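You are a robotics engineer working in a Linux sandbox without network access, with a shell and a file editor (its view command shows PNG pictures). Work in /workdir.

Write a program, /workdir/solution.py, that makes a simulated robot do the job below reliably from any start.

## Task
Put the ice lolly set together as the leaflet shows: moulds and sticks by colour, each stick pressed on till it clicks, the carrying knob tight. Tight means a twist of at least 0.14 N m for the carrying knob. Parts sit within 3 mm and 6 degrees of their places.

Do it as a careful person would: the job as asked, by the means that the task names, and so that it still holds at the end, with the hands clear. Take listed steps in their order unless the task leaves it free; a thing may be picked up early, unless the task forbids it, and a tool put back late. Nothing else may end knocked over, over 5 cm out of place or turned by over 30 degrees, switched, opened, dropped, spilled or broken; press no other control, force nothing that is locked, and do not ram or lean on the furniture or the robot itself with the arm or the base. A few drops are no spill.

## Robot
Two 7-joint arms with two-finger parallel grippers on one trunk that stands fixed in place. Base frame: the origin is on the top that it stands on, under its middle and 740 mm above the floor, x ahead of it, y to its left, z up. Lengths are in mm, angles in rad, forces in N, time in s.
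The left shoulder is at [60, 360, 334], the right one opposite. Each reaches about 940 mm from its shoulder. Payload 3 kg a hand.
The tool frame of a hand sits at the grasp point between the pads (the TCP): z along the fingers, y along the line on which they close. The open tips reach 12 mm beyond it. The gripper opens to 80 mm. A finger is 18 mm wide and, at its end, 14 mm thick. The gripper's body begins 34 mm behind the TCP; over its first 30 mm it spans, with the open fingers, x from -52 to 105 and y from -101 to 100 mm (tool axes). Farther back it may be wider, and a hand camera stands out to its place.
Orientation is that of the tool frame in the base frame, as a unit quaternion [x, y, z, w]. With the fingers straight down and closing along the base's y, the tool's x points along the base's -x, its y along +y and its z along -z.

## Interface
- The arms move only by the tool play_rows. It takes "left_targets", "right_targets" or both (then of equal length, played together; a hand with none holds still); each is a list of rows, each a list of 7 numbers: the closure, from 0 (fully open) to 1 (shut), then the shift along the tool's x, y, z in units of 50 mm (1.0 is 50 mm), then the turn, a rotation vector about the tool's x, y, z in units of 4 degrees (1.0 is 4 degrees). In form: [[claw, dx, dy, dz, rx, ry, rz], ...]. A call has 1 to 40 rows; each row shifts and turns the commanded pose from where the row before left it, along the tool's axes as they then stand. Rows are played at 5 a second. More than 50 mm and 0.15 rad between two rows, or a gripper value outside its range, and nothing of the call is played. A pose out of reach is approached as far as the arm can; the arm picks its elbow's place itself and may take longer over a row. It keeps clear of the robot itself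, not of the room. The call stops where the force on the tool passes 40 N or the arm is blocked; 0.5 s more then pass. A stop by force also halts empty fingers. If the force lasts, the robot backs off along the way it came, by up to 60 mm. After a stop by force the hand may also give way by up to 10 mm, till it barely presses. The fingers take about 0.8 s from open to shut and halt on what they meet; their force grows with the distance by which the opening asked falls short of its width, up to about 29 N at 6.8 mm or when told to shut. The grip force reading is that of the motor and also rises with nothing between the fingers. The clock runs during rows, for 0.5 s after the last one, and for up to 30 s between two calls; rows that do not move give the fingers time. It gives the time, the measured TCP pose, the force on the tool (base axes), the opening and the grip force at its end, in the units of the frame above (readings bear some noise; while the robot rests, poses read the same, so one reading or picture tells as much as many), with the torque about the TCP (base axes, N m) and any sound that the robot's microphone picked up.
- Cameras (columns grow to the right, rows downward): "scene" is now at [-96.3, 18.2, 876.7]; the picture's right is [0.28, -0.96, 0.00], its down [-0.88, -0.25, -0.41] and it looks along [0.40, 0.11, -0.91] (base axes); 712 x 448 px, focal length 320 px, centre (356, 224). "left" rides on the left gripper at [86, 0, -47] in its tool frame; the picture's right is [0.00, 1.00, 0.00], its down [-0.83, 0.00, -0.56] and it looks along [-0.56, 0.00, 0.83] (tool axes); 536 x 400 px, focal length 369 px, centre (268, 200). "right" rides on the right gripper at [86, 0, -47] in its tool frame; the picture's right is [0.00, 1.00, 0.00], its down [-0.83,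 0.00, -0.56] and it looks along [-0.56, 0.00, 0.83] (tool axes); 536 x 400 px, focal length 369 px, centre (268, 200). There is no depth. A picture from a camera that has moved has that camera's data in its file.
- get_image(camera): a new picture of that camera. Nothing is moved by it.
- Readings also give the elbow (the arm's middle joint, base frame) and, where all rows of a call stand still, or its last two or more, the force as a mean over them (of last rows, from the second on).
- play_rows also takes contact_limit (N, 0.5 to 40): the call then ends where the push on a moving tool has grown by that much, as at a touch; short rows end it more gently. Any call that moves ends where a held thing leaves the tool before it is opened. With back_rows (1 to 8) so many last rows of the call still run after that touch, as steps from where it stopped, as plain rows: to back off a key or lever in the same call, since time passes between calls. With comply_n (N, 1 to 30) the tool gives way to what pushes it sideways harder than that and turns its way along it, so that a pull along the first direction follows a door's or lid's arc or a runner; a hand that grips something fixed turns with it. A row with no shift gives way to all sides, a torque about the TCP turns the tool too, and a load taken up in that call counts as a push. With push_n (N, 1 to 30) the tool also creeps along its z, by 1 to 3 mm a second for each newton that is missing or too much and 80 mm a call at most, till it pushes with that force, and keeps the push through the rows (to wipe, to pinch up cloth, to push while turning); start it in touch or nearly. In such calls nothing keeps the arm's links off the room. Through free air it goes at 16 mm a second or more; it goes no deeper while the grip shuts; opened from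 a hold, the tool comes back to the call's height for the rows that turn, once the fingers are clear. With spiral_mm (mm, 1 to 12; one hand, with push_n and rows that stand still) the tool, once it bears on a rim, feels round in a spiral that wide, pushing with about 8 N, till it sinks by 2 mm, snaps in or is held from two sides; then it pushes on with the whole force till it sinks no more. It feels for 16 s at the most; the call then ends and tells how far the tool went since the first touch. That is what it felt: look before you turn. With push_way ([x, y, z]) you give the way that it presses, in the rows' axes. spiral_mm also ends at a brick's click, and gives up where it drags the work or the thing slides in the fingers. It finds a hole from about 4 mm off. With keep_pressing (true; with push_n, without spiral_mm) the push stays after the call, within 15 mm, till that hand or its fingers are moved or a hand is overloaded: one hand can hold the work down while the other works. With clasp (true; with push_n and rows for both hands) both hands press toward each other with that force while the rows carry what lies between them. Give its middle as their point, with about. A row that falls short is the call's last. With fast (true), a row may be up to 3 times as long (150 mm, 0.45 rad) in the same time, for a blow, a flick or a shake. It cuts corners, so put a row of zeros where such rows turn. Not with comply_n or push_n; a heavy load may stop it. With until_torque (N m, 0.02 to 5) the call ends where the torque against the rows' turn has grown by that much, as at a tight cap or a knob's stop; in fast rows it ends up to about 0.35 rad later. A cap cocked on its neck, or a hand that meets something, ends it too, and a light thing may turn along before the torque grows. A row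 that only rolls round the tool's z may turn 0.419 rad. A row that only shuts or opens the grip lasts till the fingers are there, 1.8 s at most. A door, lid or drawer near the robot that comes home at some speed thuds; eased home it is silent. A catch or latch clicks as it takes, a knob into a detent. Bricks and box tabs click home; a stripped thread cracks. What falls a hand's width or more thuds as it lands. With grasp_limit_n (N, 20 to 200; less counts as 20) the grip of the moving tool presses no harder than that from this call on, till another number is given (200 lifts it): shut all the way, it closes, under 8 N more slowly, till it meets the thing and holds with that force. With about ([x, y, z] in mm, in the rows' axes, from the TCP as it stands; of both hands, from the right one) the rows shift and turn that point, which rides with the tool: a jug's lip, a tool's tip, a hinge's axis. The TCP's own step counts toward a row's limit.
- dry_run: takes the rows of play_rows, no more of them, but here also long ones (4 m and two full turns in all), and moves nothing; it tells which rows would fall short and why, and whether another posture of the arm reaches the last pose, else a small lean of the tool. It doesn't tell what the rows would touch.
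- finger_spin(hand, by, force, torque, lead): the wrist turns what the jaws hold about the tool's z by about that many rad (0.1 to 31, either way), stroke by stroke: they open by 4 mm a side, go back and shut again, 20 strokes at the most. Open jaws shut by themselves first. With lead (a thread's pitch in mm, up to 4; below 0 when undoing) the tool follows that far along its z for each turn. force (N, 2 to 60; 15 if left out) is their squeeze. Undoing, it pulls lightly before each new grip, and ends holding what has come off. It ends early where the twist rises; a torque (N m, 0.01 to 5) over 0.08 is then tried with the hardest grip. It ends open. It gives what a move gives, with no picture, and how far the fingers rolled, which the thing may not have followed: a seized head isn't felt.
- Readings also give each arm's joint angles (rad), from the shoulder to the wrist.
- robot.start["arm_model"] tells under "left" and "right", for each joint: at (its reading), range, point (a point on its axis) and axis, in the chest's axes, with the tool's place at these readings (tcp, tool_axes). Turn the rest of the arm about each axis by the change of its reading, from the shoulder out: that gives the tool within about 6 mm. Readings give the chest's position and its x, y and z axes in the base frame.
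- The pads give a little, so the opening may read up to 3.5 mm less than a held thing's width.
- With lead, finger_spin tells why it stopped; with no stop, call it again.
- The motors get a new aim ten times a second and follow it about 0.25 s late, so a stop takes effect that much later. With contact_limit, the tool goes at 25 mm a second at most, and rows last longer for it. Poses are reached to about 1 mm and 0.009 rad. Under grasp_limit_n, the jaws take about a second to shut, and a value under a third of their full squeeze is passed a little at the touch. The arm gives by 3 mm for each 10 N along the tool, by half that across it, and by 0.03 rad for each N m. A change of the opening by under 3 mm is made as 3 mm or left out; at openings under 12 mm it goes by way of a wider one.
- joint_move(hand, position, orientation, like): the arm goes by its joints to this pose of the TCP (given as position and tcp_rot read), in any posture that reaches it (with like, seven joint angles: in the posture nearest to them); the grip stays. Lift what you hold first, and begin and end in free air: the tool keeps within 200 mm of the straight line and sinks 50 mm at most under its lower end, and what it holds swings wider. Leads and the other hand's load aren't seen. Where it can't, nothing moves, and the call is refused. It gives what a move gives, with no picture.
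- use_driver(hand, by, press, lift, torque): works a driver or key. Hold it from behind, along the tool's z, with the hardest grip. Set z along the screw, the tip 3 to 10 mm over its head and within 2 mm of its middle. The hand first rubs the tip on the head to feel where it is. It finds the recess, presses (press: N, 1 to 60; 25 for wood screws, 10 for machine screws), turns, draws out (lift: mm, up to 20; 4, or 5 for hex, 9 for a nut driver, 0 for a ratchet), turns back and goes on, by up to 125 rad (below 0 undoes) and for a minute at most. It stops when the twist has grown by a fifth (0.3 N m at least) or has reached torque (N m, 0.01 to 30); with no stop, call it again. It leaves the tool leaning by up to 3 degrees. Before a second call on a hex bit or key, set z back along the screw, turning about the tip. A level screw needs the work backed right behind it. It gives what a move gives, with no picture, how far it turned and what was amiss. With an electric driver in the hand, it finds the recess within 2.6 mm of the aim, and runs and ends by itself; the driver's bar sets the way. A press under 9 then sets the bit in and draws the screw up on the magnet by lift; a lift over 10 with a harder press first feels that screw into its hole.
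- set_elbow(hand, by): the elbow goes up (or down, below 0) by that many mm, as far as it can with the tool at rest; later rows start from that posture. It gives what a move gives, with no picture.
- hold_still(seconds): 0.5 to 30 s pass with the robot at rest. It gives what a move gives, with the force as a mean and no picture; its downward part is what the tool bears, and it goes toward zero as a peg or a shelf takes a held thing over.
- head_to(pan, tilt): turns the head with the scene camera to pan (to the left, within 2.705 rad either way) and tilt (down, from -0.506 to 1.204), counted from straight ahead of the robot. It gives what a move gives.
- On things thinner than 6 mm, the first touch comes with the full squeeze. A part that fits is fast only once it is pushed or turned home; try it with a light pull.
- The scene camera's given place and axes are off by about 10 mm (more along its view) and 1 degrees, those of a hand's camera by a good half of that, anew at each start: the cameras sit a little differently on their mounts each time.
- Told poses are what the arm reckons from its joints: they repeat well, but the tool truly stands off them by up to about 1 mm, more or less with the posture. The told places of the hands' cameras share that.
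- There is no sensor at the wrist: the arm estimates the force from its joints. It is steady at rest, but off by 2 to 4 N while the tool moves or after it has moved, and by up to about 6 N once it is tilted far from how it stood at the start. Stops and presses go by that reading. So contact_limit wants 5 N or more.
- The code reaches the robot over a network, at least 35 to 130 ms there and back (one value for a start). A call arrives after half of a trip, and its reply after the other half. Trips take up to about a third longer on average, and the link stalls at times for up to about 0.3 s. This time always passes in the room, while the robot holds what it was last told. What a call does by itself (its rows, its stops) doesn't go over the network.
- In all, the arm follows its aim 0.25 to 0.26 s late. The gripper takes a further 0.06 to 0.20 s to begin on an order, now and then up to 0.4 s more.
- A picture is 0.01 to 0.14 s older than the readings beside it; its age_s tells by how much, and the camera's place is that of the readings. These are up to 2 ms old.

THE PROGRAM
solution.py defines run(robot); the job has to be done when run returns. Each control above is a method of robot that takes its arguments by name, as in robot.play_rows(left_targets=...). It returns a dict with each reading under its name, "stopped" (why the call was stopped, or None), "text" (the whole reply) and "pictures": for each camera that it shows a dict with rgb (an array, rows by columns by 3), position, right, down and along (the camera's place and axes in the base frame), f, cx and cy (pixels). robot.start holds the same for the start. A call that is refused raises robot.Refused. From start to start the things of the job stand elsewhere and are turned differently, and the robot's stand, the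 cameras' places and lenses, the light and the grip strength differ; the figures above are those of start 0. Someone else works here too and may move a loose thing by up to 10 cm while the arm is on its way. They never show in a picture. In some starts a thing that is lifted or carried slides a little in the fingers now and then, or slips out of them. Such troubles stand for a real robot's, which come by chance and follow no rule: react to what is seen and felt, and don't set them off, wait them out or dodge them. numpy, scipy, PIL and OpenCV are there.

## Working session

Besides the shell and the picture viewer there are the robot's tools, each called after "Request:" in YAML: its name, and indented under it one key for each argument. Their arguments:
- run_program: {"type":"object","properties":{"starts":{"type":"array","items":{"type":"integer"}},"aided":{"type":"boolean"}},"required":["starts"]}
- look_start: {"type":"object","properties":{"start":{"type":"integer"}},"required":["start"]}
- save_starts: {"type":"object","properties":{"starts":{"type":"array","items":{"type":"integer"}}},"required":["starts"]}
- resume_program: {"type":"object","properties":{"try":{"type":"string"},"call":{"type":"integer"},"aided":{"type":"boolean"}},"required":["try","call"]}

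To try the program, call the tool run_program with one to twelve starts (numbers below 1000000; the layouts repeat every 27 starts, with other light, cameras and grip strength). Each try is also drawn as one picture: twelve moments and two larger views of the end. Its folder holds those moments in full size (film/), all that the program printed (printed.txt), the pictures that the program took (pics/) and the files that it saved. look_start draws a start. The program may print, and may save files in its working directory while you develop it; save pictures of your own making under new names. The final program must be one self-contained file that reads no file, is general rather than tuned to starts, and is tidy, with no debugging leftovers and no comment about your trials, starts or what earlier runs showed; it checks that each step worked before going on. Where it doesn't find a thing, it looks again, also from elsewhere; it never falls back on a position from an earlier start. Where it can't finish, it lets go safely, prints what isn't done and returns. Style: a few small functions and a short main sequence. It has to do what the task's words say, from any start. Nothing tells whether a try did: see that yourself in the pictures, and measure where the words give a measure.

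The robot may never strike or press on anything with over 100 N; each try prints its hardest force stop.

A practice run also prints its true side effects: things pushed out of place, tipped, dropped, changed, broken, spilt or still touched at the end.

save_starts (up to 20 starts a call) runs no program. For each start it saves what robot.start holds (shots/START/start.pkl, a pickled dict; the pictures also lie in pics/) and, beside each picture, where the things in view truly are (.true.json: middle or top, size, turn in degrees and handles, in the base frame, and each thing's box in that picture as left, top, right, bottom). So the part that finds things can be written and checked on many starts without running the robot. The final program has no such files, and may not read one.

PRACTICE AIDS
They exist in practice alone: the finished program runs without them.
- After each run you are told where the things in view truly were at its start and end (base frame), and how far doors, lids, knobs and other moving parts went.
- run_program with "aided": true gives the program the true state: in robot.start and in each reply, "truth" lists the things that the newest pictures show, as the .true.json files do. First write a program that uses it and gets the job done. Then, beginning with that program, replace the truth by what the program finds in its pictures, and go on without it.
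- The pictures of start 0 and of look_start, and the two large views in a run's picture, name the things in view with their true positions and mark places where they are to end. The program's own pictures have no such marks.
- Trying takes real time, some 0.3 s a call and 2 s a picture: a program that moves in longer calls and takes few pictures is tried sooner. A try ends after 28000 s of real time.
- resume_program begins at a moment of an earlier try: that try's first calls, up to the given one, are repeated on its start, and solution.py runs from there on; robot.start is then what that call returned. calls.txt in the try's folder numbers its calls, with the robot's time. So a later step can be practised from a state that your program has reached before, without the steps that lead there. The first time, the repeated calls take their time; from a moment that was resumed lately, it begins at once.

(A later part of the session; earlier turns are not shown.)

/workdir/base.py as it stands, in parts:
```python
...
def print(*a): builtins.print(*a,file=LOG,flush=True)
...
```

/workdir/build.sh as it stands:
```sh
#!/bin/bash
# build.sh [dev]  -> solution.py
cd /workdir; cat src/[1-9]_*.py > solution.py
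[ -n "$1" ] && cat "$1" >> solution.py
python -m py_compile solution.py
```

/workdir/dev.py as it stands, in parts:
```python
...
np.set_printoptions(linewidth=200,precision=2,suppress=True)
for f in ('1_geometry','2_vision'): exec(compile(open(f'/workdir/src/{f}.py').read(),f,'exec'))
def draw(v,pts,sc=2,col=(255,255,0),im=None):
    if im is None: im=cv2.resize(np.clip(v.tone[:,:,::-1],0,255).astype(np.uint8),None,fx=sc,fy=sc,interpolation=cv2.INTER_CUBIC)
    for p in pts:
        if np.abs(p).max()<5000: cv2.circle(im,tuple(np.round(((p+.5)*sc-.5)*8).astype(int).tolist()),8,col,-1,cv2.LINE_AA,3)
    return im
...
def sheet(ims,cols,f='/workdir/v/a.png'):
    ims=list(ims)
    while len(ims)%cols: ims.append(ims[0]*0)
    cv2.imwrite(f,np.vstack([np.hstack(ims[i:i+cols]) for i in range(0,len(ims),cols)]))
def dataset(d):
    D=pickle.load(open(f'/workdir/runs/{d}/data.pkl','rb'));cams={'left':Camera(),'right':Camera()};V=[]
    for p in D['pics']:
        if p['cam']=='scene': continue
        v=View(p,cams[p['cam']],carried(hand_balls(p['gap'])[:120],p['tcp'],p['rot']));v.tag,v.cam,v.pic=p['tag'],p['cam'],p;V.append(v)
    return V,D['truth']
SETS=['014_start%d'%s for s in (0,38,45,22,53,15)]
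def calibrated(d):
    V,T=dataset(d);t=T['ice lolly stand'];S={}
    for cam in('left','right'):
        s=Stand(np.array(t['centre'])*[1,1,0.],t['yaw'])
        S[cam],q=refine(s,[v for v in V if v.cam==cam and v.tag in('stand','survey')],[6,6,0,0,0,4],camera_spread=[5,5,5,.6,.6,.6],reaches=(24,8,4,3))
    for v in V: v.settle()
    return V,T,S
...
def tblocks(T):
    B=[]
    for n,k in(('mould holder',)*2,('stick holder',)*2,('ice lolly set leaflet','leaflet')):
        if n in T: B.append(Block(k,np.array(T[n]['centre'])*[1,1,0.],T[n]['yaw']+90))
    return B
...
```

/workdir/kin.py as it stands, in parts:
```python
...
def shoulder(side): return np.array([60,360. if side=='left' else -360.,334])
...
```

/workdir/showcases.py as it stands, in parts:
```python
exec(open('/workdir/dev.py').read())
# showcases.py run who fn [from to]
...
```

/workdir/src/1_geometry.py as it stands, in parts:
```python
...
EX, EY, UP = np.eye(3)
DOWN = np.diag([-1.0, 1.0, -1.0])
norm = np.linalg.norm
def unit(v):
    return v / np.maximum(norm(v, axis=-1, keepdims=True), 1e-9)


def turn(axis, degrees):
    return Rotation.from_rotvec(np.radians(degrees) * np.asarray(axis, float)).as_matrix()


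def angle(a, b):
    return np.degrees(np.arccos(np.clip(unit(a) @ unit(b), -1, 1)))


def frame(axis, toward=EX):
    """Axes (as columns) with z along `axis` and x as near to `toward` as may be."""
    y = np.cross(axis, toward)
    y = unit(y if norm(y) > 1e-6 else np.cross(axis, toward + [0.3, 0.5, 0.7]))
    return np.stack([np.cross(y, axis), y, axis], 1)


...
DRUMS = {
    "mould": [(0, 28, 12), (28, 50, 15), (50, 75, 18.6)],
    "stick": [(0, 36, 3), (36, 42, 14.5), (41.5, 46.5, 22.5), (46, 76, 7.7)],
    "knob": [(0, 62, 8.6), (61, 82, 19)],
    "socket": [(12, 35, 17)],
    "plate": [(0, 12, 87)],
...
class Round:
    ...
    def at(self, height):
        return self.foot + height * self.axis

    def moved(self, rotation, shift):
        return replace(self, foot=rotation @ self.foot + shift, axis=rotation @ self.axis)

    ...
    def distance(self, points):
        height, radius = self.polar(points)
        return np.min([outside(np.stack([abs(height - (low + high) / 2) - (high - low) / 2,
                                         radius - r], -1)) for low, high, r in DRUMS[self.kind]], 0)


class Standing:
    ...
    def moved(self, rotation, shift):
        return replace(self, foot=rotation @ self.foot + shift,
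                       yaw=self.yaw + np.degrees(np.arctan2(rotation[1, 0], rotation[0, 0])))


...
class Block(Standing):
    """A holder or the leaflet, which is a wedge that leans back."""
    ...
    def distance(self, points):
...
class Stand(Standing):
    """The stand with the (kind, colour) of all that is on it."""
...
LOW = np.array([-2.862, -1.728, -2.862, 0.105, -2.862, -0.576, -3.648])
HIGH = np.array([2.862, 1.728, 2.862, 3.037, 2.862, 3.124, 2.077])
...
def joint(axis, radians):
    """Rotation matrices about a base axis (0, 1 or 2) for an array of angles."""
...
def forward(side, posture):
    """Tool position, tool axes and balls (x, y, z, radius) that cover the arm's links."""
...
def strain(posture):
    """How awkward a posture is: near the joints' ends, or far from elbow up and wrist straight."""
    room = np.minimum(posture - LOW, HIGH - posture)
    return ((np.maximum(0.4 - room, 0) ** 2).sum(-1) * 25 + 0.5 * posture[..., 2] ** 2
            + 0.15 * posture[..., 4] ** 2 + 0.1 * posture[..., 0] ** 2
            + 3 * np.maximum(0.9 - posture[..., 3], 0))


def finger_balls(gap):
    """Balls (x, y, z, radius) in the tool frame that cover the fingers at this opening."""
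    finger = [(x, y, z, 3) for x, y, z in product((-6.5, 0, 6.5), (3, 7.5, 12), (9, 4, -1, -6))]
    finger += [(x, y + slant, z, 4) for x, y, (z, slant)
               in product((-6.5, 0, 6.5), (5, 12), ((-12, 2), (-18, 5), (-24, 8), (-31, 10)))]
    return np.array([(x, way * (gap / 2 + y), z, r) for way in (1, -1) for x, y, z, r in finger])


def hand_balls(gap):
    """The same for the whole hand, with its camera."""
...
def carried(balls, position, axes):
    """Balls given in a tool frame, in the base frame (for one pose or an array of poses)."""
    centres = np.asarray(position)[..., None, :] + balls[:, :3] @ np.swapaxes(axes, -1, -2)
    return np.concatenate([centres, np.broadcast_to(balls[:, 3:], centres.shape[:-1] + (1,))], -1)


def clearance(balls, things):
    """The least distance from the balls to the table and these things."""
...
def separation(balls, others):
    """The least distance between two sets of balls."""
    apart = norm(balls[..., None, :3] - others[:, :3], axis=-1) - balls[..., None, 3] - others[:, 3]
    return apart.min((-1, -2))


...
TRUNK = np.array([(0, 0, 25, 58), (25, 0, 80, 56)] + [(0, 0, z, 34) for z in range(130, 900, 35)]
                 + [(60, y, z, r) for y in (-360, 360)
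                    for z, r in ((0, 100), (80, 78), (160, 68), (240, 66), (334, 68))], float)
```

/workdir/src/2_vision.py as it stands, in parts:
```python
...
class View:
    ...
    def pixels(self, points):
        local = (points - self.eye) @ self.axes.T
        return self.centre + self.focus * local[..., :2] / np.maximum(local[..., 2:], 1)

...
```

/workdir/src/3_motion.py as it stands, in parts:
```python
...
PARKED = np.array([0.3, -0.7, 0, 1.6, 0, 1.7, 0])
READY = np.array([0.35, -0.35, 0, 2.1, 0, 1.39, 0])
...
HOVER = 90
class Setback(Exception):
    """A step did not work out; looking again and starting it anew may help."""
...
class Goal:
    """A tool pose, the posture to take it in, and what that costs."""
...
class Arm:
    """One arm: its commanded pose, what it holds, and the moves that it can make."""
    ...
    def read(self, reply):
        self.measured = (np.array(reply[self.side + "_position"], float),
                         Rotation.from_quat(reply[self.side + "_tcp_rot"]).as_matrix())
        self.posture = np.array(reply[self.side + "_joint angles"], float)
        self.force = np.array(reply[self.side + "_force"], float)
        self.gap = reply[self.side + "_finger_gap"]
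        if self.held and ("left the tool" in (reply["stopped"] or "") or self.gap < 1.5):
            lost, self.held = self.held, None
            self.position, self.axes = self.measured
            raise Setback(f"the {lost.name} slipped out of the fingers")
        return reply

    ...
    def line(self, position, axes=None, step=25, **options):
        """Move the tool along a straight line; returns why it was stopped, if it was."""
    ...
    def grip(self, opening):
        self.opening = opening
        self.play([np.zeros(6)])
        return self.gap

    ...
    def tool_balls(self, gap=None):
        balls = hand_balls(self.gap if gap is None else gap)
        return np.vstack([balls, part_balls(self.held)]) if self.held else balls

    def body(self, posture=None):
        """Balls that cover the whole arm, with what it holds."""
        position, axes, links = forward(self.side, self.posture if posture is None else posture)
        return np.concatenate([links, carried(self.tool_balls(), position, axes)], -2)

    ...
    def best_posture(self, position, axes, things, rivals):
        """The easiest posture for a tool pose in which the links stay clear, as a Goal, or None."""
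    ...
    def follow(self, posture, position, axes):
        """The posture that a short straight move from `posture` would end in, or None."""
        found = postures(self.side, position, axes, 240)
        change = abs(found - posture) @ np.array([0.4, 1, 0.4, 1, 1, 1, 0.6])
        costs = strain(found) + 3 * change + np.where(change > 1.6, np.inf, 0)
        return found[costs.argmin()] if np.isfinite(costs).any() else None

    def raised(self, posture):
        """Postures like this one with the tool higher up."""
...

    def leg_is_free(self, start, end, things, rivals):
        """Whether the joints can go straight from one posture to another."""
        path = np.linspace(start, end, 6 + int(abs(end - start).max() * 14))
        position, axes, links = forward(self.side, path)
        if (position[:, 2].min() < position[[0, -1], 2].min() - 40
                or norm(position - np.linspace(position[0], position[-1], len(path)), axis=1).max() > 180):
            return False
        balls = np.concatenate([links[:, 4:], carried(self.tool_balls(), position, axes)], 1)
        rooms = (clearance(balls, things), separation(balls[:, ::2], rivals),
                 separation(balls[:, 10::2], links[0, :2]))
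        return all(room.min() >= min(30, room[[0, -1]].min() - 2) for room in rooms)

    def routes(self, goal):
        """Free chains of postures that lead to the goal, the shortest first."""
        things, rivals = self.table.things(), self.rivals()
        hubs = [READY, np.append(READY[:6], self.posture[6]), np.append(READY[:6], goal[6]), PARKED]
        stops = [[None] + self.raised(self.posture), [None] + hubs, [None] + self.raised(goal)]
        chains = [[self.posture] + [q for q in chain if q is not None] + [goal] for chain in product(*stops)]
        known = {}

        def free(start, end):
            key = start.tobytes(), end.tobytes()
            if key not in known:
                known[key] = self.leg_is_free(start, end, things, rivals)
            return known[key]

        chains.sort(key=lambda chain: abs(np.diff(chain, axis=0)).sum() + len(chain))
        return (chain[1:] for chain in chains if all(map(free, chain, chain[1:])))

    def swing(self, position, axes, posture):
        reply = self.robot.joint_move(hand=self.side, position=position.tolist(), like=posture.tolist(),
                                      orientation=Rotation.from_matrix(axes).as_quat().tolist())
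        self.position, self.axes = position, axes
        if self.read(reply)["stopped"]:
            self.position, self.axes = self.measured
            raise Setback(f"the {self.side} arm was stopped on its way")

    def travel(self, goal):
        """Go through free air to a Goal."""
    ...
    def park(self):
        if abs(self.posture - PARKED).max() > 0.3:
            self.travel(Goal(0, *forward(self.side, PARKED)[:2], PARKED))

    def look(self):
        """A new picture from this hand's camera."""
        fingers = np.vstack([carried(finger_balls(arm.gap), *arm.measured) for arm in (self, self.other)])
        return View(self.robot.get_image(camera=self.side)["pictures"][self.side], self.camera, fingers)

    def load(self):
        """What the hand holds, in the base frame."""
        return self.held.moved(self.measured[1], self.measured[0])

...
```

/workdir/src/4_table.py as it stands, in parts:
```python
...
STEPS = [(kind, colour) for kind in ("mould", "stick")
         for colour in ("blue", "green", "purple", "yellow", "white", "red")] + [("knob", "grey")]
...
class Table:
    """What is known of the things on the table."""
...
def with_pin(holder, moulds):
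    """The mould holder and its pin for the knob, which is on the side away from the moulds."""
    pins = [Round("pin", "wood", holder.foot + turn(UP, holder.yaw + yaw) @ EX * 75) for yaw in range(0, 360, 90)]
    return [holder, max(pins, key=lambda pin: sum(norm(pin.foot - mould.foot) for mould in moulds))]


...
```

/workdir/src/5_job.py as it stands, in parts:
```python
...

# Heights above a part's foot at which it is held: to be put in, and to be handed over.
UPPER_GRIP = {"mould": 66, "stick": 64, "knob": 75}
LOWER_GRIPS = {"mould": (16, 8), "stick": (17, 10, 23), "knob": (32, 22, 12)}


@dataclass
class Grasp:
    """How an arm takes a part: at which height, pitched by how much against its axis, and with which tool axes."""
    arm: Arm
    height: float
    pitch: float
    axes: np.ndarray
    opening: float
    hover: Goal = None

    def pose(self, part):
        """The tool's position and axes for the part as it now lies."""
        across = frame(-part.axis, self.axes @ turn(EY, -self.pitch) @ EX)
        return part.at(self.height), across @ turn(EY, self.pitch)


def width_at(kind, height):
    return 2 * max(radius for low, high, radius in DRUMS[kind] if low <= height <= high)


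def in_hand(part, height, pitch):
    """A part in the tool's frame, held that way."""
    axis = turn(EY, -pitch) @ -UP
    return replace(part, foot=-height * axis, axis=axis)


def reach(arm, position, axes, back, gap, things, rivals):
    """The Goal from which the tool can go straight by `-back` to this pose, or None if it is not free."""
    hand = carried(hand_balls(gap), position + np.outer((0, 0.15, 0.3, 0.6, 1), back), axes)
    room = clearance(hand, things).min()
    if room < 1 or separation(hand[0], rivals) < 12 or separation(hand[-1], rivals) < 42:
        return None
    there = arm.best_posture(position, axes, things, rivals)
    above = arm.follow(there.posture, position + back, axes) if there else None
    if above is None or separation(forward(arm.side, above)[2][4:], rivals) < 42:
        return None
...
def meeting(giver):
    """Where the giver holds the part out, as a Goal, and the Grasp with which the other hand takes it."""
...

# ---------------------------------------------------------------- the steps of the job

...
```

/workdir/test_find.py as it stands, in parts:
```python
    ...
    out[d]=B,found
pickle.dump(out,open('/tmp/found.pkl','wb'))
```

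View /workdir/v/a.png

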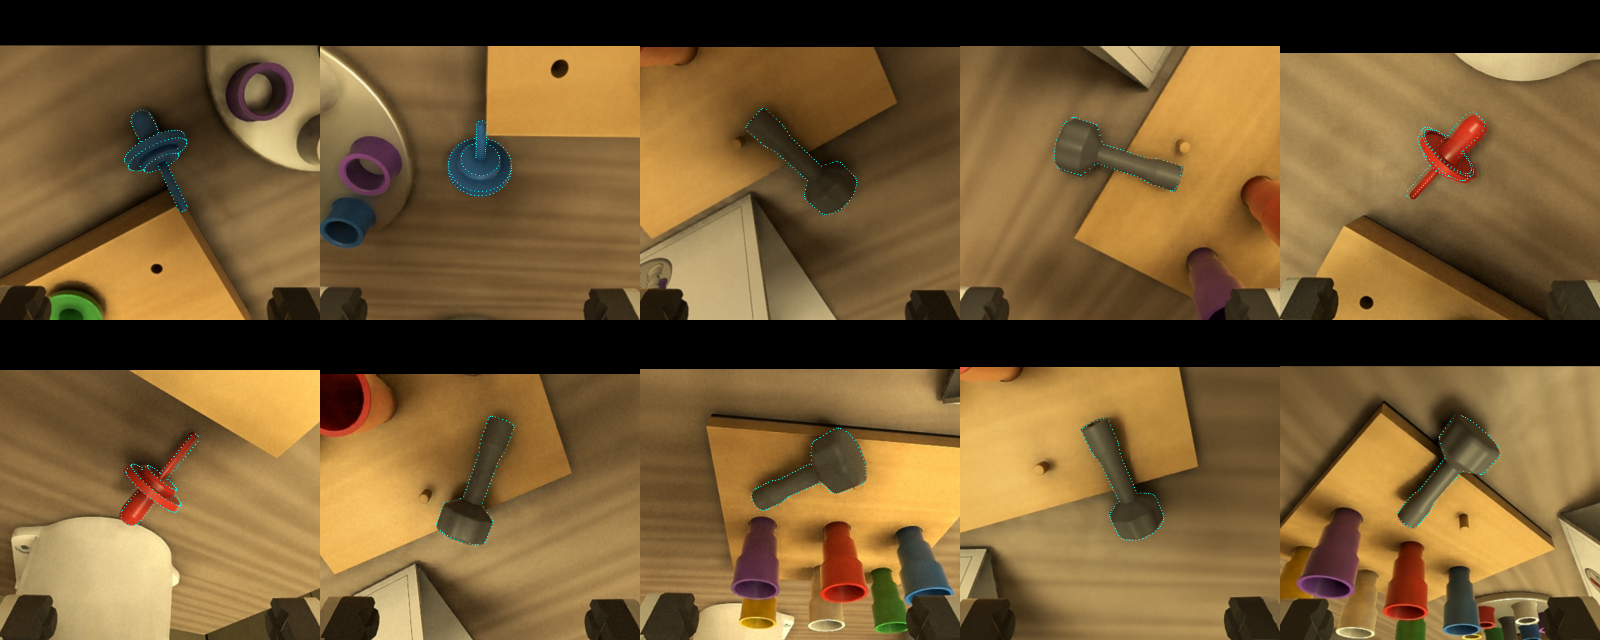

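```bash
cd /workdir; python - <<'E'
s=open('src/3_motion.py').read()
a=s.index("    def routes(self, goal):");b=s.index("    def swing(")
s=s[:a]+'''    def stops(self, goal):
        """Postures to go by on the way to a goal: likely ones first, then ever more random ones."""
        likely = self.raised(self.posture) + self.raised(goal) + [READY, PARKED]
        yield from likely
        random = np.random.default_rng(0)
        for scatter in np.linspace(0.15, 0.7, 400):
            one, other = random.choice(likely + [self.posture, goal], 2)
            stop = one + (other - one) * random.random() ** 3 + scatter * random.normal(size=7)
            yield np.clip(stop, LOW + 0.1, HIGH - 0.1)

    def routes(self, goal):
        """Free chains of postures that lead to the goal, grown from both ends."""
        things, rivals = self.table.things(), self.rivals()
        trees = [[self.posture]], [[goal]]

        def link(tree, stop):
            near = tree[:1] + sorted(tree[1:], key=lambda chain: abs(chain[-1] - stop).max())[:3]
            return next((chain + [stop] for chain in near if self.leg_is_free(chain[-1], stop, things, rivals)), None)

        if link(trees[0], goal):
            yield [goal]
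        for stop in self.stops(goal):
            if self.rooms(stop[None], things, rivals).min() > 25:
                links = [link(tree, stop) for tree in trees]
                for tree, chain in zip(trees, links):
                    tree += [chain] if chain else []
                if all(links):
                    yield links[0][1:] + links[1][-2::-1]

'''+s[b:]
a=s.index("    def leg_is_free(");b=s.index("    def stops(")
s=s[:a]+'''    def rooms(self, path, things, rivals):
        """For each posture, the arm's room from the things, from the rest of the robot and from its own shoulder."""
        balls = self.body(path)
        return np.array([clearance(balls[:, 4:], things), separation(balls[:, 4::2], rivals) - 10,
                         separation(balls[:, 14::2], balls[0, :2])])

    def leg_is_free(self, start, end, things, rivals):
        """Whether the joints can go straight from one posture to another."""
        path = np.linspace(start, end, 6 + int(abs(end - start).max() * 14))
        position = forward(self.side, path)[0]
        if (position[:, 2].min() < position[[0, -1], 2].min() - 40
                or norm(position - np.linspace(position[0], position[-1], len(path)), axis=1).max() > 180):
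            return False
        rooms = self.rooms(path, things, rivals)
        return all(rooms.min(1) >= np.minimum(25, rooms[:, [0, -1]].min(1) - 2))

'''+s[b:]
s=s.replace('''        self.gap = reply[self.side + "_finger_gap"]
''','''        self.gap = reply[self.side + "_finger_gap"]
        if self.held and any(sound in str(reply.get("heard")) for sound in ("snap", "click")):
            self.table.done_up.add(self.held.key)
''')
open('src/3_motion.py','w').write(s)

s=open('src/5_job.py').read()
a=s.index("# Heights above a part's foot");b=s.index("# ---------------------------------------------------------------- the steps of the job")
s=s[:a]+'''# Heights above a part's foot at which it is held: to be put in, and to be handed over.
UPPER_GRIP = {"mould": 66, "stick": 64, "knob": 75}
LOWER_GRIPS = {"mould": (16, 8), "stick": (17, 10, 23), "knob": (32, 22, 12, 42)}
ROLLS = joint(2, np.radians(np.arange(0, 360, 10)))


@dataclass
class Grasp:
    """How to take a part: at which height, pitched by how much against its axis, how far toward the fingertips
    and with which opening; and, once it is planned, by which arm and from where."""
    cost: float
    height: float
    pitch: float
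    depth: float
    opening: float
    arm: Arm = None
    hover: Goal = None

    def pose(self, part):
        """The tool's position and axes for the part as it now lies."""
        axes = frame(-part.axis, self.hover.axes @ turn(EY, -self.pitch) @ EX) @ turn(EY, self.pitch)
        return part.at(self.height) - self.depth * axes[:, 2], axes

    def in_hand(self, part):
        """The part in the tool's frame, held this way."""
        axis = turn(EY, -self.pitch) @ -UP
        return replace(part, foot=self.depth * UP - self.height * axis, axis=axis)


def width_at(kind, height):
    return 2 * max(radius for low, high, radius in DRUMS[kind] if low <= height <= high)


def ways_to_hold(part, choices):
    """Grasps for these (cost, height, pitch) that keep the hand off the rest of the part, the cheapest first."""
    ways = [Grasp(cost + depth / 4 + 6 / spare, height, pitch, depth, width_at(part.kind, height) + spare)
            for (cost, height, pitch), depth, spare in product(choices, (0, 4, 7), (18, 10))]
    balls = {way.opening: hand_balls(way.opening) for way in ways}
    return sorted((way for way in ways if separation_from(balls[way.opening], way.in_hand(part)) > 0.5),
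                  key=lambda way: way.cost)


def separation_from(balls, part):
    return (part.distance(balls[:, :3]) - balls[:, 3]).min()


def approaches(arm, positions, axes, backs, opening, things, rivals, worth=np.inf):
    """Goals from which the tool can go straight, by `-backs`, to those of these poses that are free."""
    hands = [carried(hand_balls(opening), positions + share * backs, axes) for share in (0, 0.15, 0.3, 0.6, 1)]
    rooms = np.min([clearance(hand, things) for hand in hands], 0)
    costs = 4 / np.maximum(rooms, 0.1) + 1 + axes[:, 2, 2]
    for i in np.flatnonzero((rooms > 1) & (costs < worth)):
        if separation(hands[0][i], rivals) < 12 or separation(hands[-1][i], rivals) < 42:
            continue
        there = arm.best_posture(positions[i], axes[i], things, rivals)
        above = arm.follow(there.posture, positions[i] + backs[i], axes[i]) if there else None
        if above is not None and separation(forward(arm.side, above)[2][4:], rivals) > 42:
            cost = costs[i] + max(there.cost, strain(above)) + 0.15 * abs(above - arm.posture).max()
            yield Goal(cost, positions[i] + backs[i], axes[i], above)


def cheapest(options):
    return min(options, key=lambda option: option.cost, default=None)


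def plan_grasp(arm, part, way, rivals, worth=np.inf):
    """The easiest free Grasp of a part by this arm in this way, or None."""
    axes = frame(-part.axis) @ ROLLS @ turn(EY, way.pitch)
    axes = axes[(axes[:, 2, 2] < -0.5) | (part.foot[2] > 150)]
    hover = len(axes) and cheapest(approaches(
        arm, part.at(way.height) - way.depth * axes[:, :, 2], axes, -HOVER * axes[:, :, 2], way.opening,
        arm.table.things(but=part.key), rivals, worth - way.cost))
    return replace(way, cost=way.cost + hover.cost, arm=arm, hover=hover) if hover else None


def plan_placing(arm, held):
    """The easiest Goal above the part's seat from which this arm can lower it in, or None."""
    seat, axes = arm.table.stand.seat(*held.key), ROLLS @ frame(held.axis).T
    return cheapest(approaches(
        arm, seat.foot - axes @ held.foot, axes, np.tile(UP * (150 - seat.foot[2]), (len(axes), 1)),
        width_at(held.kind, UPPER_GRIP[held.kind]) + 14, arm.table.things(but=held.key), arm.rivals(PARKED)))


def choose_grasp(arms, part, choices):
    """The best Grasp from which the part can be put in, straight away or by way of the other hand."""
    best, placings = None, {}
    for way, arm in product(ways_to_hold(part, choices), arms):
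        if best and best.cost < way.cost + 1.5:
            break
        grasp = plan_grasp(arm, part, way, arm.rivals(PARKED), best.cost if best else np.inf)
        if grasp and way.height == UPPER_GRIP[part.kind]:
            if (arm, way.pitch) not in placings:
                placings[arm, way.pitch] = plan_placing(arm, way.in_hand(part))
            placing = placings[arm, way.pitch]
            grasp = placing and replace(grasp, cost=grasp.cost + placing.cost)
        best = cheapest(filter(None, (best, grasp)))
    if not best:
        raise Setback(f"neither hand can get at the {part.name}")
    return best


def any_way(kind):
    """All (cost, height, pitch) to pick a part up by."""
    return ([(abs(pitch) / 12, UPPER_GRIP[kind], pitch) for pitch in range(-90, 91, 15)]
            + [(6 + rank / 3 + abs(pitch + 100) / 60, height, pitch)
               for rank, height in enumerate(LOWER_GRIPS[kind]) for pitch in range(-180, -59, 15)])


def plan_meeting(giver):
    """Where the giver holds the part out, as a Goal, and the Grasp with which the other hand takes it."""
    taker, held, things = giver.other, giver.held, giver.table.things()
    side, upper = (1 if taker.side == "left" else -1), UPPER_GRIP[held.kind]
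    offers = []
    for x, rise, bearing, roll in product((330, 400), (20, 45, 70), (60, 90, 120), ROLLS[::3]):
        axes = turn(UP, side * bearing) @ turn(EY, 90 - rise) @ roll @ frame(held.axis).T
        position = np.array([x, 0, 390]) - axes @ held.at(upper)
        if axes[2, 2] < 0.1 and clearance(carried(giver.tool_balls(), position, axes), things) > 30:
            goal = giver.best_posture(position, axes, things, giver.rivals(PARKED))
            offers += [replace(goal, cost=goal.cost + abs(rise - 50) / 40)] if goal else []
    meetings = []
    for offer in sorted(offers, key=lambda goal: goal.cost)[:12]:
        rivals = np.vstack([TRUNK, forward(giver.side, offer.posture)[2],
                            carried(hand_balls(giver.gap)[len(finger_balls(0)):], offer.position, offer.axes)])
        way = Grasp(offer.cost, upper, 0, 0, width_at(held.kind, upper) + 18)
        grasp = plan_grasp(taker, held.moved(offer.axes, offer.position), way, rivals)
        meetings += [(offer, grasp)] if grasp else []
    if not meetings:
        raise Setback(f"the hands find no way to pass the {held.name}")
    return min(meetings, key=lambda meeting: meeting[1].cost)


'''+s[b:]
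open('src/5_job.py','w').write(s)
E
cat > test_plan.py <<'E'
exec(open('/workdir/dev.py').read())
for f in ('3_motion','4_table','5_job'): exec(compile(open(f'/workdir/src/{f}.py').read(),f,'exec'))
F=pickle.load(open('/tmp/found.pkl','rb'))
class Rb: start=pickle.load(open('shots/0/start.pkl','rb'))
for d in SETS:
    T=pickle.load(open(f'/workdir/runs/{d}/data.pkl','rb'))['truth'];t=T['ice lolly stand'];B,found=F[d];tb=Table();tb.stand=Stand(np.array(t['centre'])*[1,1,0.],t['yaw']);tb.leaflet=B[2];tb.holders=with_pin(B[0],[p for p in found if p.kind=='mould'])+[B[1]];tb.loose={(p.kind,p.colour):p for p in found}
    arms=L,R=Arm(Rb,'left',tb),Arm(Rb,'right',tb);L.other,R.other=R,L;L.posture=R.posture=PARKED;print(d,end=' ')
    for key in STEPS:
        p=tb.loose[key];t0=time.time()
        try:
            g=choose_grasp(arms,p,any_way(p.kind));s=f'{key[0][0]}{key[1][0]}:{g.arm.side[0]}{g.pitch}/{g.cost:.1f}'+(f'd{g.depth}' if g.depth else '')
            if g.height<45:
                g.arm.held=g.in_hand(p);g.arm.gap=width_at(p.kind,g.height);o,h=plan_meeting(g.arm);s+=f'[h{g.height} z{angle(g.hover.axes[:,2],-UP):.0f} meet {h.cost:.1f}]'
        except Setback as e: s=f'<<{e}>>'
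        L.held=R.held=None;print(s,f'({time.time()-t0:.0f}s)' if time.time()-t0>3 else '',end=' ',flush=True)
        del tb.loose[key];tb.stand=replace(tb.stand,fitted=tb.fitted+(key,))
    print()
E
time python test_plan.py
```

```text
014_start0 mb:r30/4.1 (9s) mg:r30/5.9 (12s) mp:r-15/3.0  my:r30/4.4 (5s) mw:r-15/2.8  mr:r-15/2.7  sb:l0/3.0  sg:r30/5.1 (13s) sp:l0/1.9  sy:r15/2.9 (5s) sw:l0/2.4  sr:l15/3.8  kg:l-90/8.4[h32 z22 meet 0.9] (3s) 
014_start38 mb:r0/2.8  mg:r0/1.2  mp:l15/2.6  my:r-15/2.9  mw:r0/1.2  mr:r0/1.3  sb:l-90/13.1d7[h23 z37 meet 0.9] (16s) sg:r0/2.1  sp:r0/1.5  sy:r0/1.5  sw:r0/1.5  sr:l-105/7.0[h17 z14 meet 0.9] (5s) kg:l-105/10.1d7[h22 z7 meet 0.9] (10s) 
014_start45 mb:r0/1.1  mg:r0/1.2  mp:r0/1.3  my:r15/2.8 (5s) mw:r0/1.7  mr:l15/3.1 (4s) sb:l0/1.5  sg:l0/1.6  sp:l0/1.7  sy:l0/1.5  sw:r-105/6.8[h17 z18 meet 0.9] (5s) <<neither hand can get at the red stick>> (6s) kg:l-75/9.1d4[h32 z8 meet 0.8] (6s) 
014_start22 mb:r0/1.3  mg:r0/2.0  mp:r0/1.2  my:r0/2.2  mw:r0/1.2  mr:r0/1.2  sb:l0/1.5  sg:l0/1.5  sp:l0/1.6  sy:l0/1.5  sw:r-135/7.8[h17 z19 meet 1.0] (6s) sr:r-135/8.5[h17 z38 meet 1.0] (7s) kg:l-45/7.5  
014_start53 mb:l0/1.5  mg:r0/1.1  mp:r0/2.0  my:r0/1.3  mw:r0/1.2  mr:l0/1.7  sb:l0/1.4  sg:l0/1.5  sp:l0/1.8  sy:l0/1.5  sw:r0/1.9  sr:l-105/7.4[h17 z18 meet 0.9] (5s) kg:l-15/7.8d4 (4s) 
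014_start15 mb:r0/3.1  mg:r-15/2.8 (4s) mp:l45/9.3 (22s) my:r-30/4.9 (6s) mw:r30/5.2 (9s) mr:r0/2.5  sb:l15/4.1 (11s) sg:l15/3.2  sp:l-15/3.9 (9s) sy:l-105/7.5[h17 z15 meet 0.9] (6s) sw:l0/1.9  sr:l0/1.7  kg:r-15/2.8 (5s) 
real	4m29.775s
user	3m59.976s
sys	0m25.952s
```

```bash
cd /workdir; cat > /tmp/c.py <<'E'
exec(open('/workdir/dev.py').read())
for f in ('3_motion','4_table','5_job'): exec(compile(open(f'/workdir/src/{f}.py').read(),f,'exec'))
F=pickle.load(open('/tmp/found.pkl','rb'))
class Rb: start=pickle.load(open('shots/0/start.pkl','rb'))
d='014_start45';key=('stick','red')
T=pickle.load(open(f'/workdir/runs/{d}/data.pkl','rb'))['truth'];t=T['ice lolly stand'];B,found=F[d];tb=Table();tb.stand=Stand(np.array(t['centre'])*[1,1,0.],t['yaw'],tuple(STEPS[:STEPS.index(key)]));tb.leaflet=B[2];tb.holders=B[:2];tb.loose={p.key:p for p in found if p.key not in tb.fitted}
arms=L,R=Arm(Rb,'left',tb),Arm(Rb,'right',tb);L.other,R.other=R,L;L.posture=R.posture=PARKED
p=tb.loose[key];things=tb.things(but=key);out=[]
for way in ways_to_hold(p,any_way('stick')):
    axes=frame(-p.axis)@ROLLS@turn(EY,way.pitch);axes=axes[axes[:,2,2]<-.5]
    for a in axes:
        pos=p.at(way.height)-way.depth*a[:,2];h=carried(hand_balls(way.opening),pos,a);room=clearance(h,things)
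        if room<1: continue
        for A in arms:
            rv=A.rivals(PARKED);s0=separation(h,rv);s1=separation(carried(hand_balls(way.opening),pos-90*a[:,2],a),rv)
            g=A.best_posture(pos,a,things,rv)
            if g and s0>0: out.append((round(s0),round(s1),A.side,way.height,way.pitch,way.depth,way.opening,round(room,1),round(g.cost,1),round(angle(a[:,2],-UP))))
for o in sorted(out)[::-1][:14]: print(o)
print('knob spin')
for n in range(27):
    T={t['name']:t for t in json.load(open(glob.glob(f'shots/{n}/**/*scene*.true.json',recursive=True)[0]))['things']} if 0 else None
    J=json.load(open(glob.glob(f'shots/{n}/**/*scene*.true.json',recursive=True)[0]));J=J['things'] if isinstance(J,dict) else J;T={t['name']:t for t in J}
    t=T['ice lolly stand'];tb=Table();tb.stand=Stand(np.array(t['centre'])*[1,1,0.],t['yaw'],tuple(STEPS[:12]));tb.leaflet=Block('leaflet',np.array(T['ice lolly set leaflet']['centre'])*[1,1,0.]) if 'ice lolly set leaflet' in T else None
    L.table=R.table=tb;k=tb.stand.seat('knob','grey');gs=[plan_grasp(A,k,Grasp(0,75,0,0,52),A.rivals(PARKED)) for A in arms]
    print(n,t['centre'][:2],tb.leaflet and tb.leaflet.foot[0],[g and round(g.cost,1) for g in gs],[(a.split()[0],x['tilt'],x['centre']) for a,x in T.items() if x['tilt']>0])
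E
time python /tmp/c.py | sed 's/np.float64//g'
```

```text
(21, 29, 'right', 17, -60, 7, 16, (1.1), (3.8), 10)
(21, 29, 'left', 17, -60, 7, 16, (1.1), (0.2), 10)
(7, 44, 'right', 64, -75, 7, 33.4, (3.9), (2.5), 20)
(7, 44, 'right', 64, -75, 7, 25.4, (3.9), (2.5), 20)
(7, 44, 'left', 64, -75, 7, 33.4, (3.9), (0.2), 20)
(7, 44, 'left', 64, -75, 7, 25.4, (3.9), (0.2), 20)
(6, 43, 'right', 64, -75, 4, 33.4, (1.1), (2.4), 20)
(6, 43, 'right', 64, -75, 4, 25.4, (1.1), (2.4), 20)
(6, 43, 'left', 64, -75, 4, 33.4, (1.1), (0.2), 20)
(6, 43, 'left', 64, -75, 4, 25.4, (1.1), (0.2), 20)
(3, 32, 'right', 64, -75, 7, 33.4, (7.1), (3.0), 12)
(3, 32, 'right', 64, -75, 7, 25.4, (7.1), (3.0), 12)
(3, 32, 'left', 64, -75, 7, 33.4, (7.1), (0.2), 12)
(3, 32, 'left', 64, -75, 7, 25.4, (7.1), (0.2), 12)
knob spin
0 [193.0, 59.0] None [(2.8), (2.5)] [('red', 14, [212.0, -248.0, 43.0]), ('carrying', 97, [419.0, 350.0, 22.0])]
1 [358.0, 39.0] 615.0 [(0.5), (0.5)] [('carrying', 81, [476.0, 344.0, 31.0])]
2 [313.0, 98.0] 615.0 [(1.5), (0.5)] [('red', 2, [316.0, -236.0, 46.0]), ('green', 4, [315.0, -128.0, 46.0]), ('carrying', 81, [461.0, 405.0, 31.0])]
3 [252.0, 35.0] 565.0 [(1.2), (0.5)] []
4 [285.0, 33.0] None [(0.8), (0.5)] [('red', 119, [214.0, -300.0, 24.0])]
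5 [298.0, -1.0] None [(0.5), (0.5)] [('carrying', 81, [373.0, 309.0, 31.0])]
6 [307.0, 62.0] None [(0.9), (0.5)] [('blue', 7, [257.0, -100.0, 45.0]), ('white', 119, [469.0, -327.0, 24.0]), ('carrying', 88, [406.0, 270.0, 34.0])]
7 [286.0, 43.0] None [(0.9), (0.5)] [('purple', 7, [419.0, -193.0, 45.0]), ('white', 2, [412.0, -274.0, 46.0]), ('carrying', 98, [475.0, 372.0, 22.0])]
8 [393.0, 109.0] 615.0 [(0.5), (0.4)] []
9 [196.0, 32.0] None [(1.9), (2.7)] [('blue', 2, [235.0, -110.0, 46.0]), ('white', 12, [337.0, -334.0, 44.0]), ('carrying', 81, [343.0, 351.0, 31.0])]
10 [357.0, 15.0] 615.0 [(0.5), (0.5)] []
11 [281.0, 127.0] None [(3.0), (0.5)] [('red', 118, [455.0, -271.0, 23.0]), ('yellow', 12, [475.0, -32.0, 44.0]), ('blue', 119, [288.0, -11.0, 24.0]), ('carrying', 100, [511.0, 370.0, 24.0])]
12 [337.0, 46.0] None [(0.5), (0.6)] [('red', 118, [282.0, -329.0, 23.0]), ('carrying', 81, [455.0, 318.0, 31.0])]
13 [350.0, -42.0] 565.0 [(0.4), (0.4)] [('white', 119, [396.0, -425.0, 24.0]), ('carrying', 81, [426.0, 233.0, 31.0])]
14 [292.0, 111.0] 565.0 [(2.4), (0.5)] [('carrying', 81, [417.0, 388.0, 31.0])]
15 [193.0, 19.0] None [(1.5), (2.5)] [('red', 2, [262.0, -339.0, 46.0]), ('yellow', 119, [336.0, -96.0, 24.0]), ('green', 10, [204.0, -256.0, 45.0])]
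16 [326.0, -43.0] 565.0 [(0.5), (0.5)] [('carrying', 94, [487.0, 203.0, 20.0])]
17 [343.0, 114.0] None [(1.2), (0.5)] [('red', 118, [302.0, -244.0, 23.0]), ('green', 2, [317.0, -122.0, 46.0])]
18 [278.0, -44.0] 565.0 [(0.5), (1.0)] [('red', 65, [202.0, -343.0, 18.0]), ('white', 119, [422.0, -439.0, 24.0]), ('carrying', 81, [427.0, 259.0, 31.0])]
19 [238.0, -41.0] None [(0.5), (1.5)] []
20 [286.0, 19.0] 565.0 [(0.6), (0.5)] [('carrying', 79, [432.0, 285.0, 30.0])]
21 [206.0, 70.0] None [(2.9), (2.4)] [('red', 118, [186.0, -291.0, 23.0]), ('carrying', 81, [361.0, 336.0, 31.0])]
22 [341.0, -38.0] 568.0 [(0.5), (0.4)] [('red', 118, [268.0, -438.0, 23.0]), ('white', 119, [368.0, -418.0, 24.0]), ('carrying', 102, [410.0, 299.0, 25.0])]
23 [396.0, 65.0] 615.0 [(0.4), (0.5)] [('red', 7, [327.0, -283.0, 45.0]), ('blue', 12, [305.0, -104.0, 44.0]), ('white', 1, [422.0, -279.0, 46.0]), ('carrying', 81, [464.0, 246.0, 31.0])]
24 [342.0, 54.0] 615.0 [(0.5), (0.5)] [('purple', 3, [470.0, -195.0, 46.0]), ('white', 118, [491.0, -312.0, 23.0]), ('carrying', 101, [492.0, 347.0, 25.0])]
25 [401.0, 44.0] None [(0.4), (0.5)] []
26 [388.0, 68.0] None [(0.4), (0.4)] [('red', 118, [290.0, -319.0, 23.0]), ('white', 65, [506.0, -289.0, 18.0]), ('carrying', 67, [520.0, 308.0, 24.0])]
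real	0m31.246s
user	0m27.944s
sys	0m3.285s
```

```bash
cd /workdir; cat > /tmp/d.py <<'E'
exec(open('/workdir/dev.py').read())
cands=[]
for d in ('014_start45','014_start0','014_start15'):
    V,T,S=calibrated(d)
    for v in V:
        for y in(-360,360):
            c=np.array([60,y,90.]);p=v.pixels(c)
            if (c-v.eye)@v.axes[2]>50 and 60<p[0]<476 and 40<p[1]<350: cands.append((norm(c-v.eye),v,y))
cands.sort(key=lambda c:c[0]);ims=[]
new=np.array([(25,0,0,105),(45,0,70,78),(60,0,135,60),(60,0,195,57),(60,0,255,60),(60,0,334,64)],float)
for _,v,y in cands[:6]:
    im=draw(v,[],1)
    for B,col in ((TRUNK[abs(TRUNK[:,1]-y)<1],(0,0,255)),(new+[0,y,0,0],(255,255,0))):
        for b in B:
            w=unit(b[:3]-v.eye);D=norm(b[:3]-v.eye);F=frame(w);a=np.linspace(0,6.28,50);P=b[:3]-w*b[3]**2/D+b[3]*np.sqrt(1-(b[3]/D)**2)*(np.outer(np.cos(a),F[:,0])+np.outer(np.sin(a),F[:,1]))
            im=draw(v,v.pixels(P[(P[:,2]>0)&((P-v.eye)@v.axes[2]>20)]),1,col,im)
    ims.append(im)
print(len(cands));sheet(ims,3)
E
python /tmp/d.py
```

```text
0Traceback (most recent call last):
  File "/tmp/d.py", line 18, in <module>
    print(len(cands));sheet(ims,3)
                      ~~~~~^^^^^^^
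  File "<string>", line 20, in sheet
    return _nx.concatenate(arrs, 0, dtype=dtype, casting=casting)
           ~~~~~~~~~~~~~~~^^^^^^^^^^^^^^^^^^^^^^^^^^^^^^^^^^^^^^^
ValueError: need at least one array to concatenate
```

View /workdir/v/a.png

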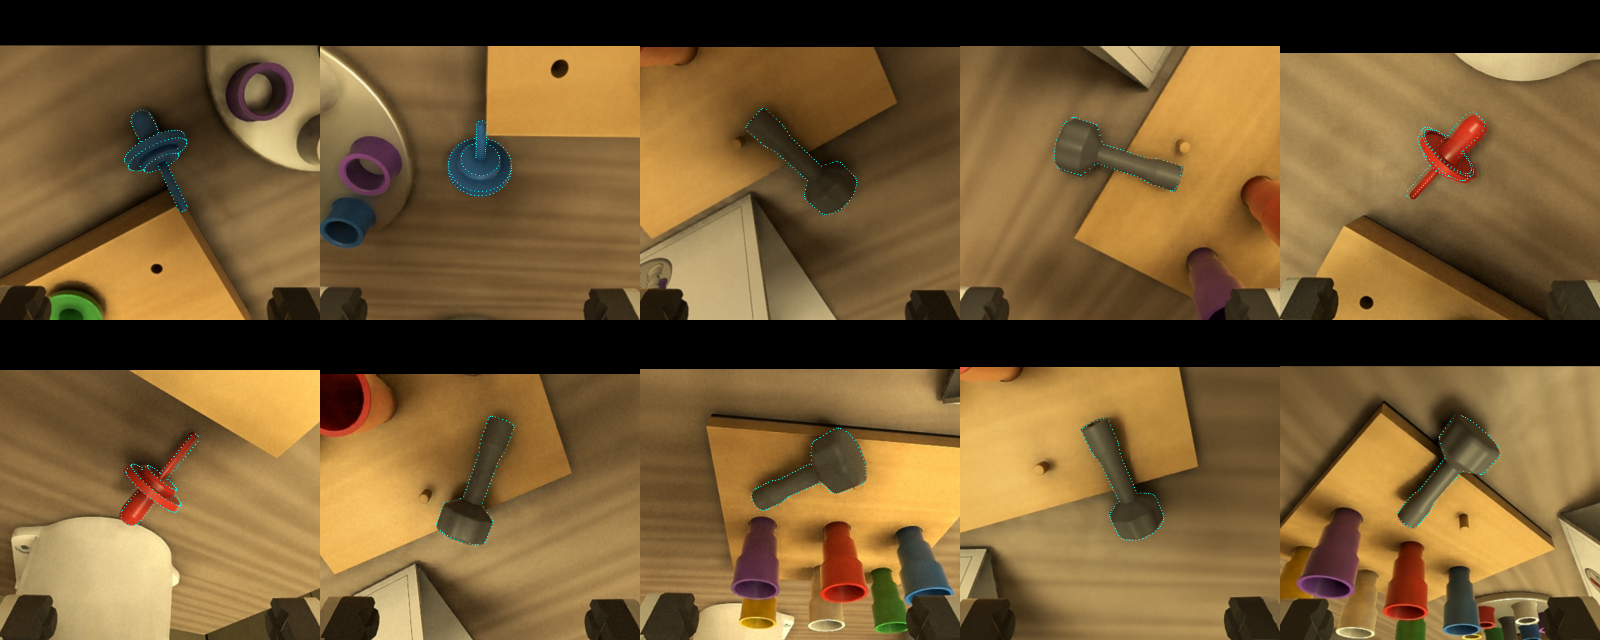

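```bash
cd /workdir; cat > /tmp/exp.py <<'E'

LOG=open('log.txt','w')
def log(*a): print(*a,file=LOG,flush=True)
np.set_printoptions(linewidth=200, precision=1, suppress=True)
def run(robot):
    table=Table();arms=L,R=Arm(robot,'left',table),Arm(robot,'right',table);L.other,R.other=R,L
    for A in arms: A.line(np.append(A.position[:2],470),step=40)
    R.park();L.grip(20)
    for start,yaw,lean,way in (((330,-360,200),180,0,-EX),((330,-360,200),0,0,-EX),((330,-360,200),90,0,-EX),((330,-360,200),180,20,-EX),((330,0,200),180,0,-EX),((330,0,200),0,0,-EX)):
        axes=turn(UP,yaw)@DOWN@turn(EY,lean);p=np.array(start,float)
        g=L.best_posture(p,axes,[],L.rivals())
        if not g: log('no ik');continue
        L.travel(g);L.look()
        for z in (15,70,130,200):
            rows=[[.75,*((UP*(z-200))@axes/50).tolist(),0,0,0]]+[[.75,*(way@axes*6/50).tolist(),0,0,0]]*39
            r=robot.dry_run(left_targets=rows)
            sep=[round(separation(carried(hand_balls(20),p*[1,1,0]+UP*z+way*6*i,axes),L.rivals())) for i in range(40)]
            log(start,yaw,lean,z,'\n  ',r['text'][:420].replace('\n',' '),'\n   sep',list(zip(range(1,41),sep))[14::3])
E
./build.sh /tmp/exp.py
```

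```text
(no output)
```

Request:
run_program:
  starts: [19]

```text
start 19: the program ran to its end; ended at 39 s after 40 calls; force stops 0; side effects: none; picture: runs/017_start19/film.png
truly, at the start (base frame, mm): ice lolly stand middle [238.0, -41.0, 32.0], turned 79.0 degrees; red lolly mould middle [308.0, 216.0, 42.0], turned -89.0 degrees; yellow lolly mould middle [227.0, 285.0, 42.0], turned -89.0 degrees; green lolly mould middle [229.0, 145.0, 42.0], turned -89.0 degrees; blue lolly mould middle [309.0, 146.0, 42.0], turned -89.0 degrees; purple lolly mould middle [307.0, 286.0, 42.0], turned -89.0 degrees; white lolly mould middle [228.0, 215.0, 42.0], turned -89.0 degrees; red lolly stick middle [205.0, -338.0, 46.0], turned -103.0 degrees; yellow lolly stick middle [315.0, -220.0, 46.0], turned -103.0 degrees; green lolly stick middle [221.0, -270.0, 46.0], turned -103.0 degrees; blue lolly stick middle [237.0, -202.0, 46.0], turned -103.0 degrees; purple lolly stick middle [299.0, -288.0, 46.0], turned -103.0 degrees; white lolly stick middle [282.0, -356.0, 46.0], turned -103.0 degrees; carrying knob middle [378.0, 217.0, 57.0], turned -89.0 degrees; rice vinegar bottle middle [750.0, 150.0, 320.0], turned -11.0 degrees; bread crumbs canister middle [750.0, -200.0, 285.0], turned 19.0 degrees
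truly, at the end (base frame, mm): ice lolly stand middle [238.0, -41.0, 32.0], turned 79.0 degrees; red lolly mould middle [308.0, 216.0, 42.0], turned -89.0 degrees; yellow lolly mould middle [227.0, 285.0, 42.0], turned -89.0 degrees; green lolly mould middle [229.0, 145.0, 42.0], turned -89.0 degrees; blue lolly mould middle [309.0, 146.0, 42.0], turned -89.0 degrees; purple lolly mould middle [307.0, 286.0, 42.0], turned -89.0 degrees; white lolly mould middle [228.0, 215.0, 42.0], turned -89.0 degrees; red lolly stick middle [205.0, -338.0, 46.0], turned -103.0 degrees; yellow lolly stick middle [315.0, -220.0, 46.0], turned -103.0 degrees; green lolly stick middle [221.0, -270.0, 46.0], turned -103.0 degrees; blue lolly stick middle [237.0, -202.0, 46.0], turned -103.0 degrees; purple lolly stick middle [299.0, -288.0, 46.0], turned -103.0 degrees; white lolly stick middle [282.0, -356.0, 46.0], turned -103.0 degrees; carrying knob middle [378.0, 217.0, 57.0], turned -89.0 degrees; ice lolly set leaflet middle [515.0, -40.0, 133.0], turned -90.0 degrees; mould holder middle [303.0, 216.0, 15.0], turned -89.0 degrees
```

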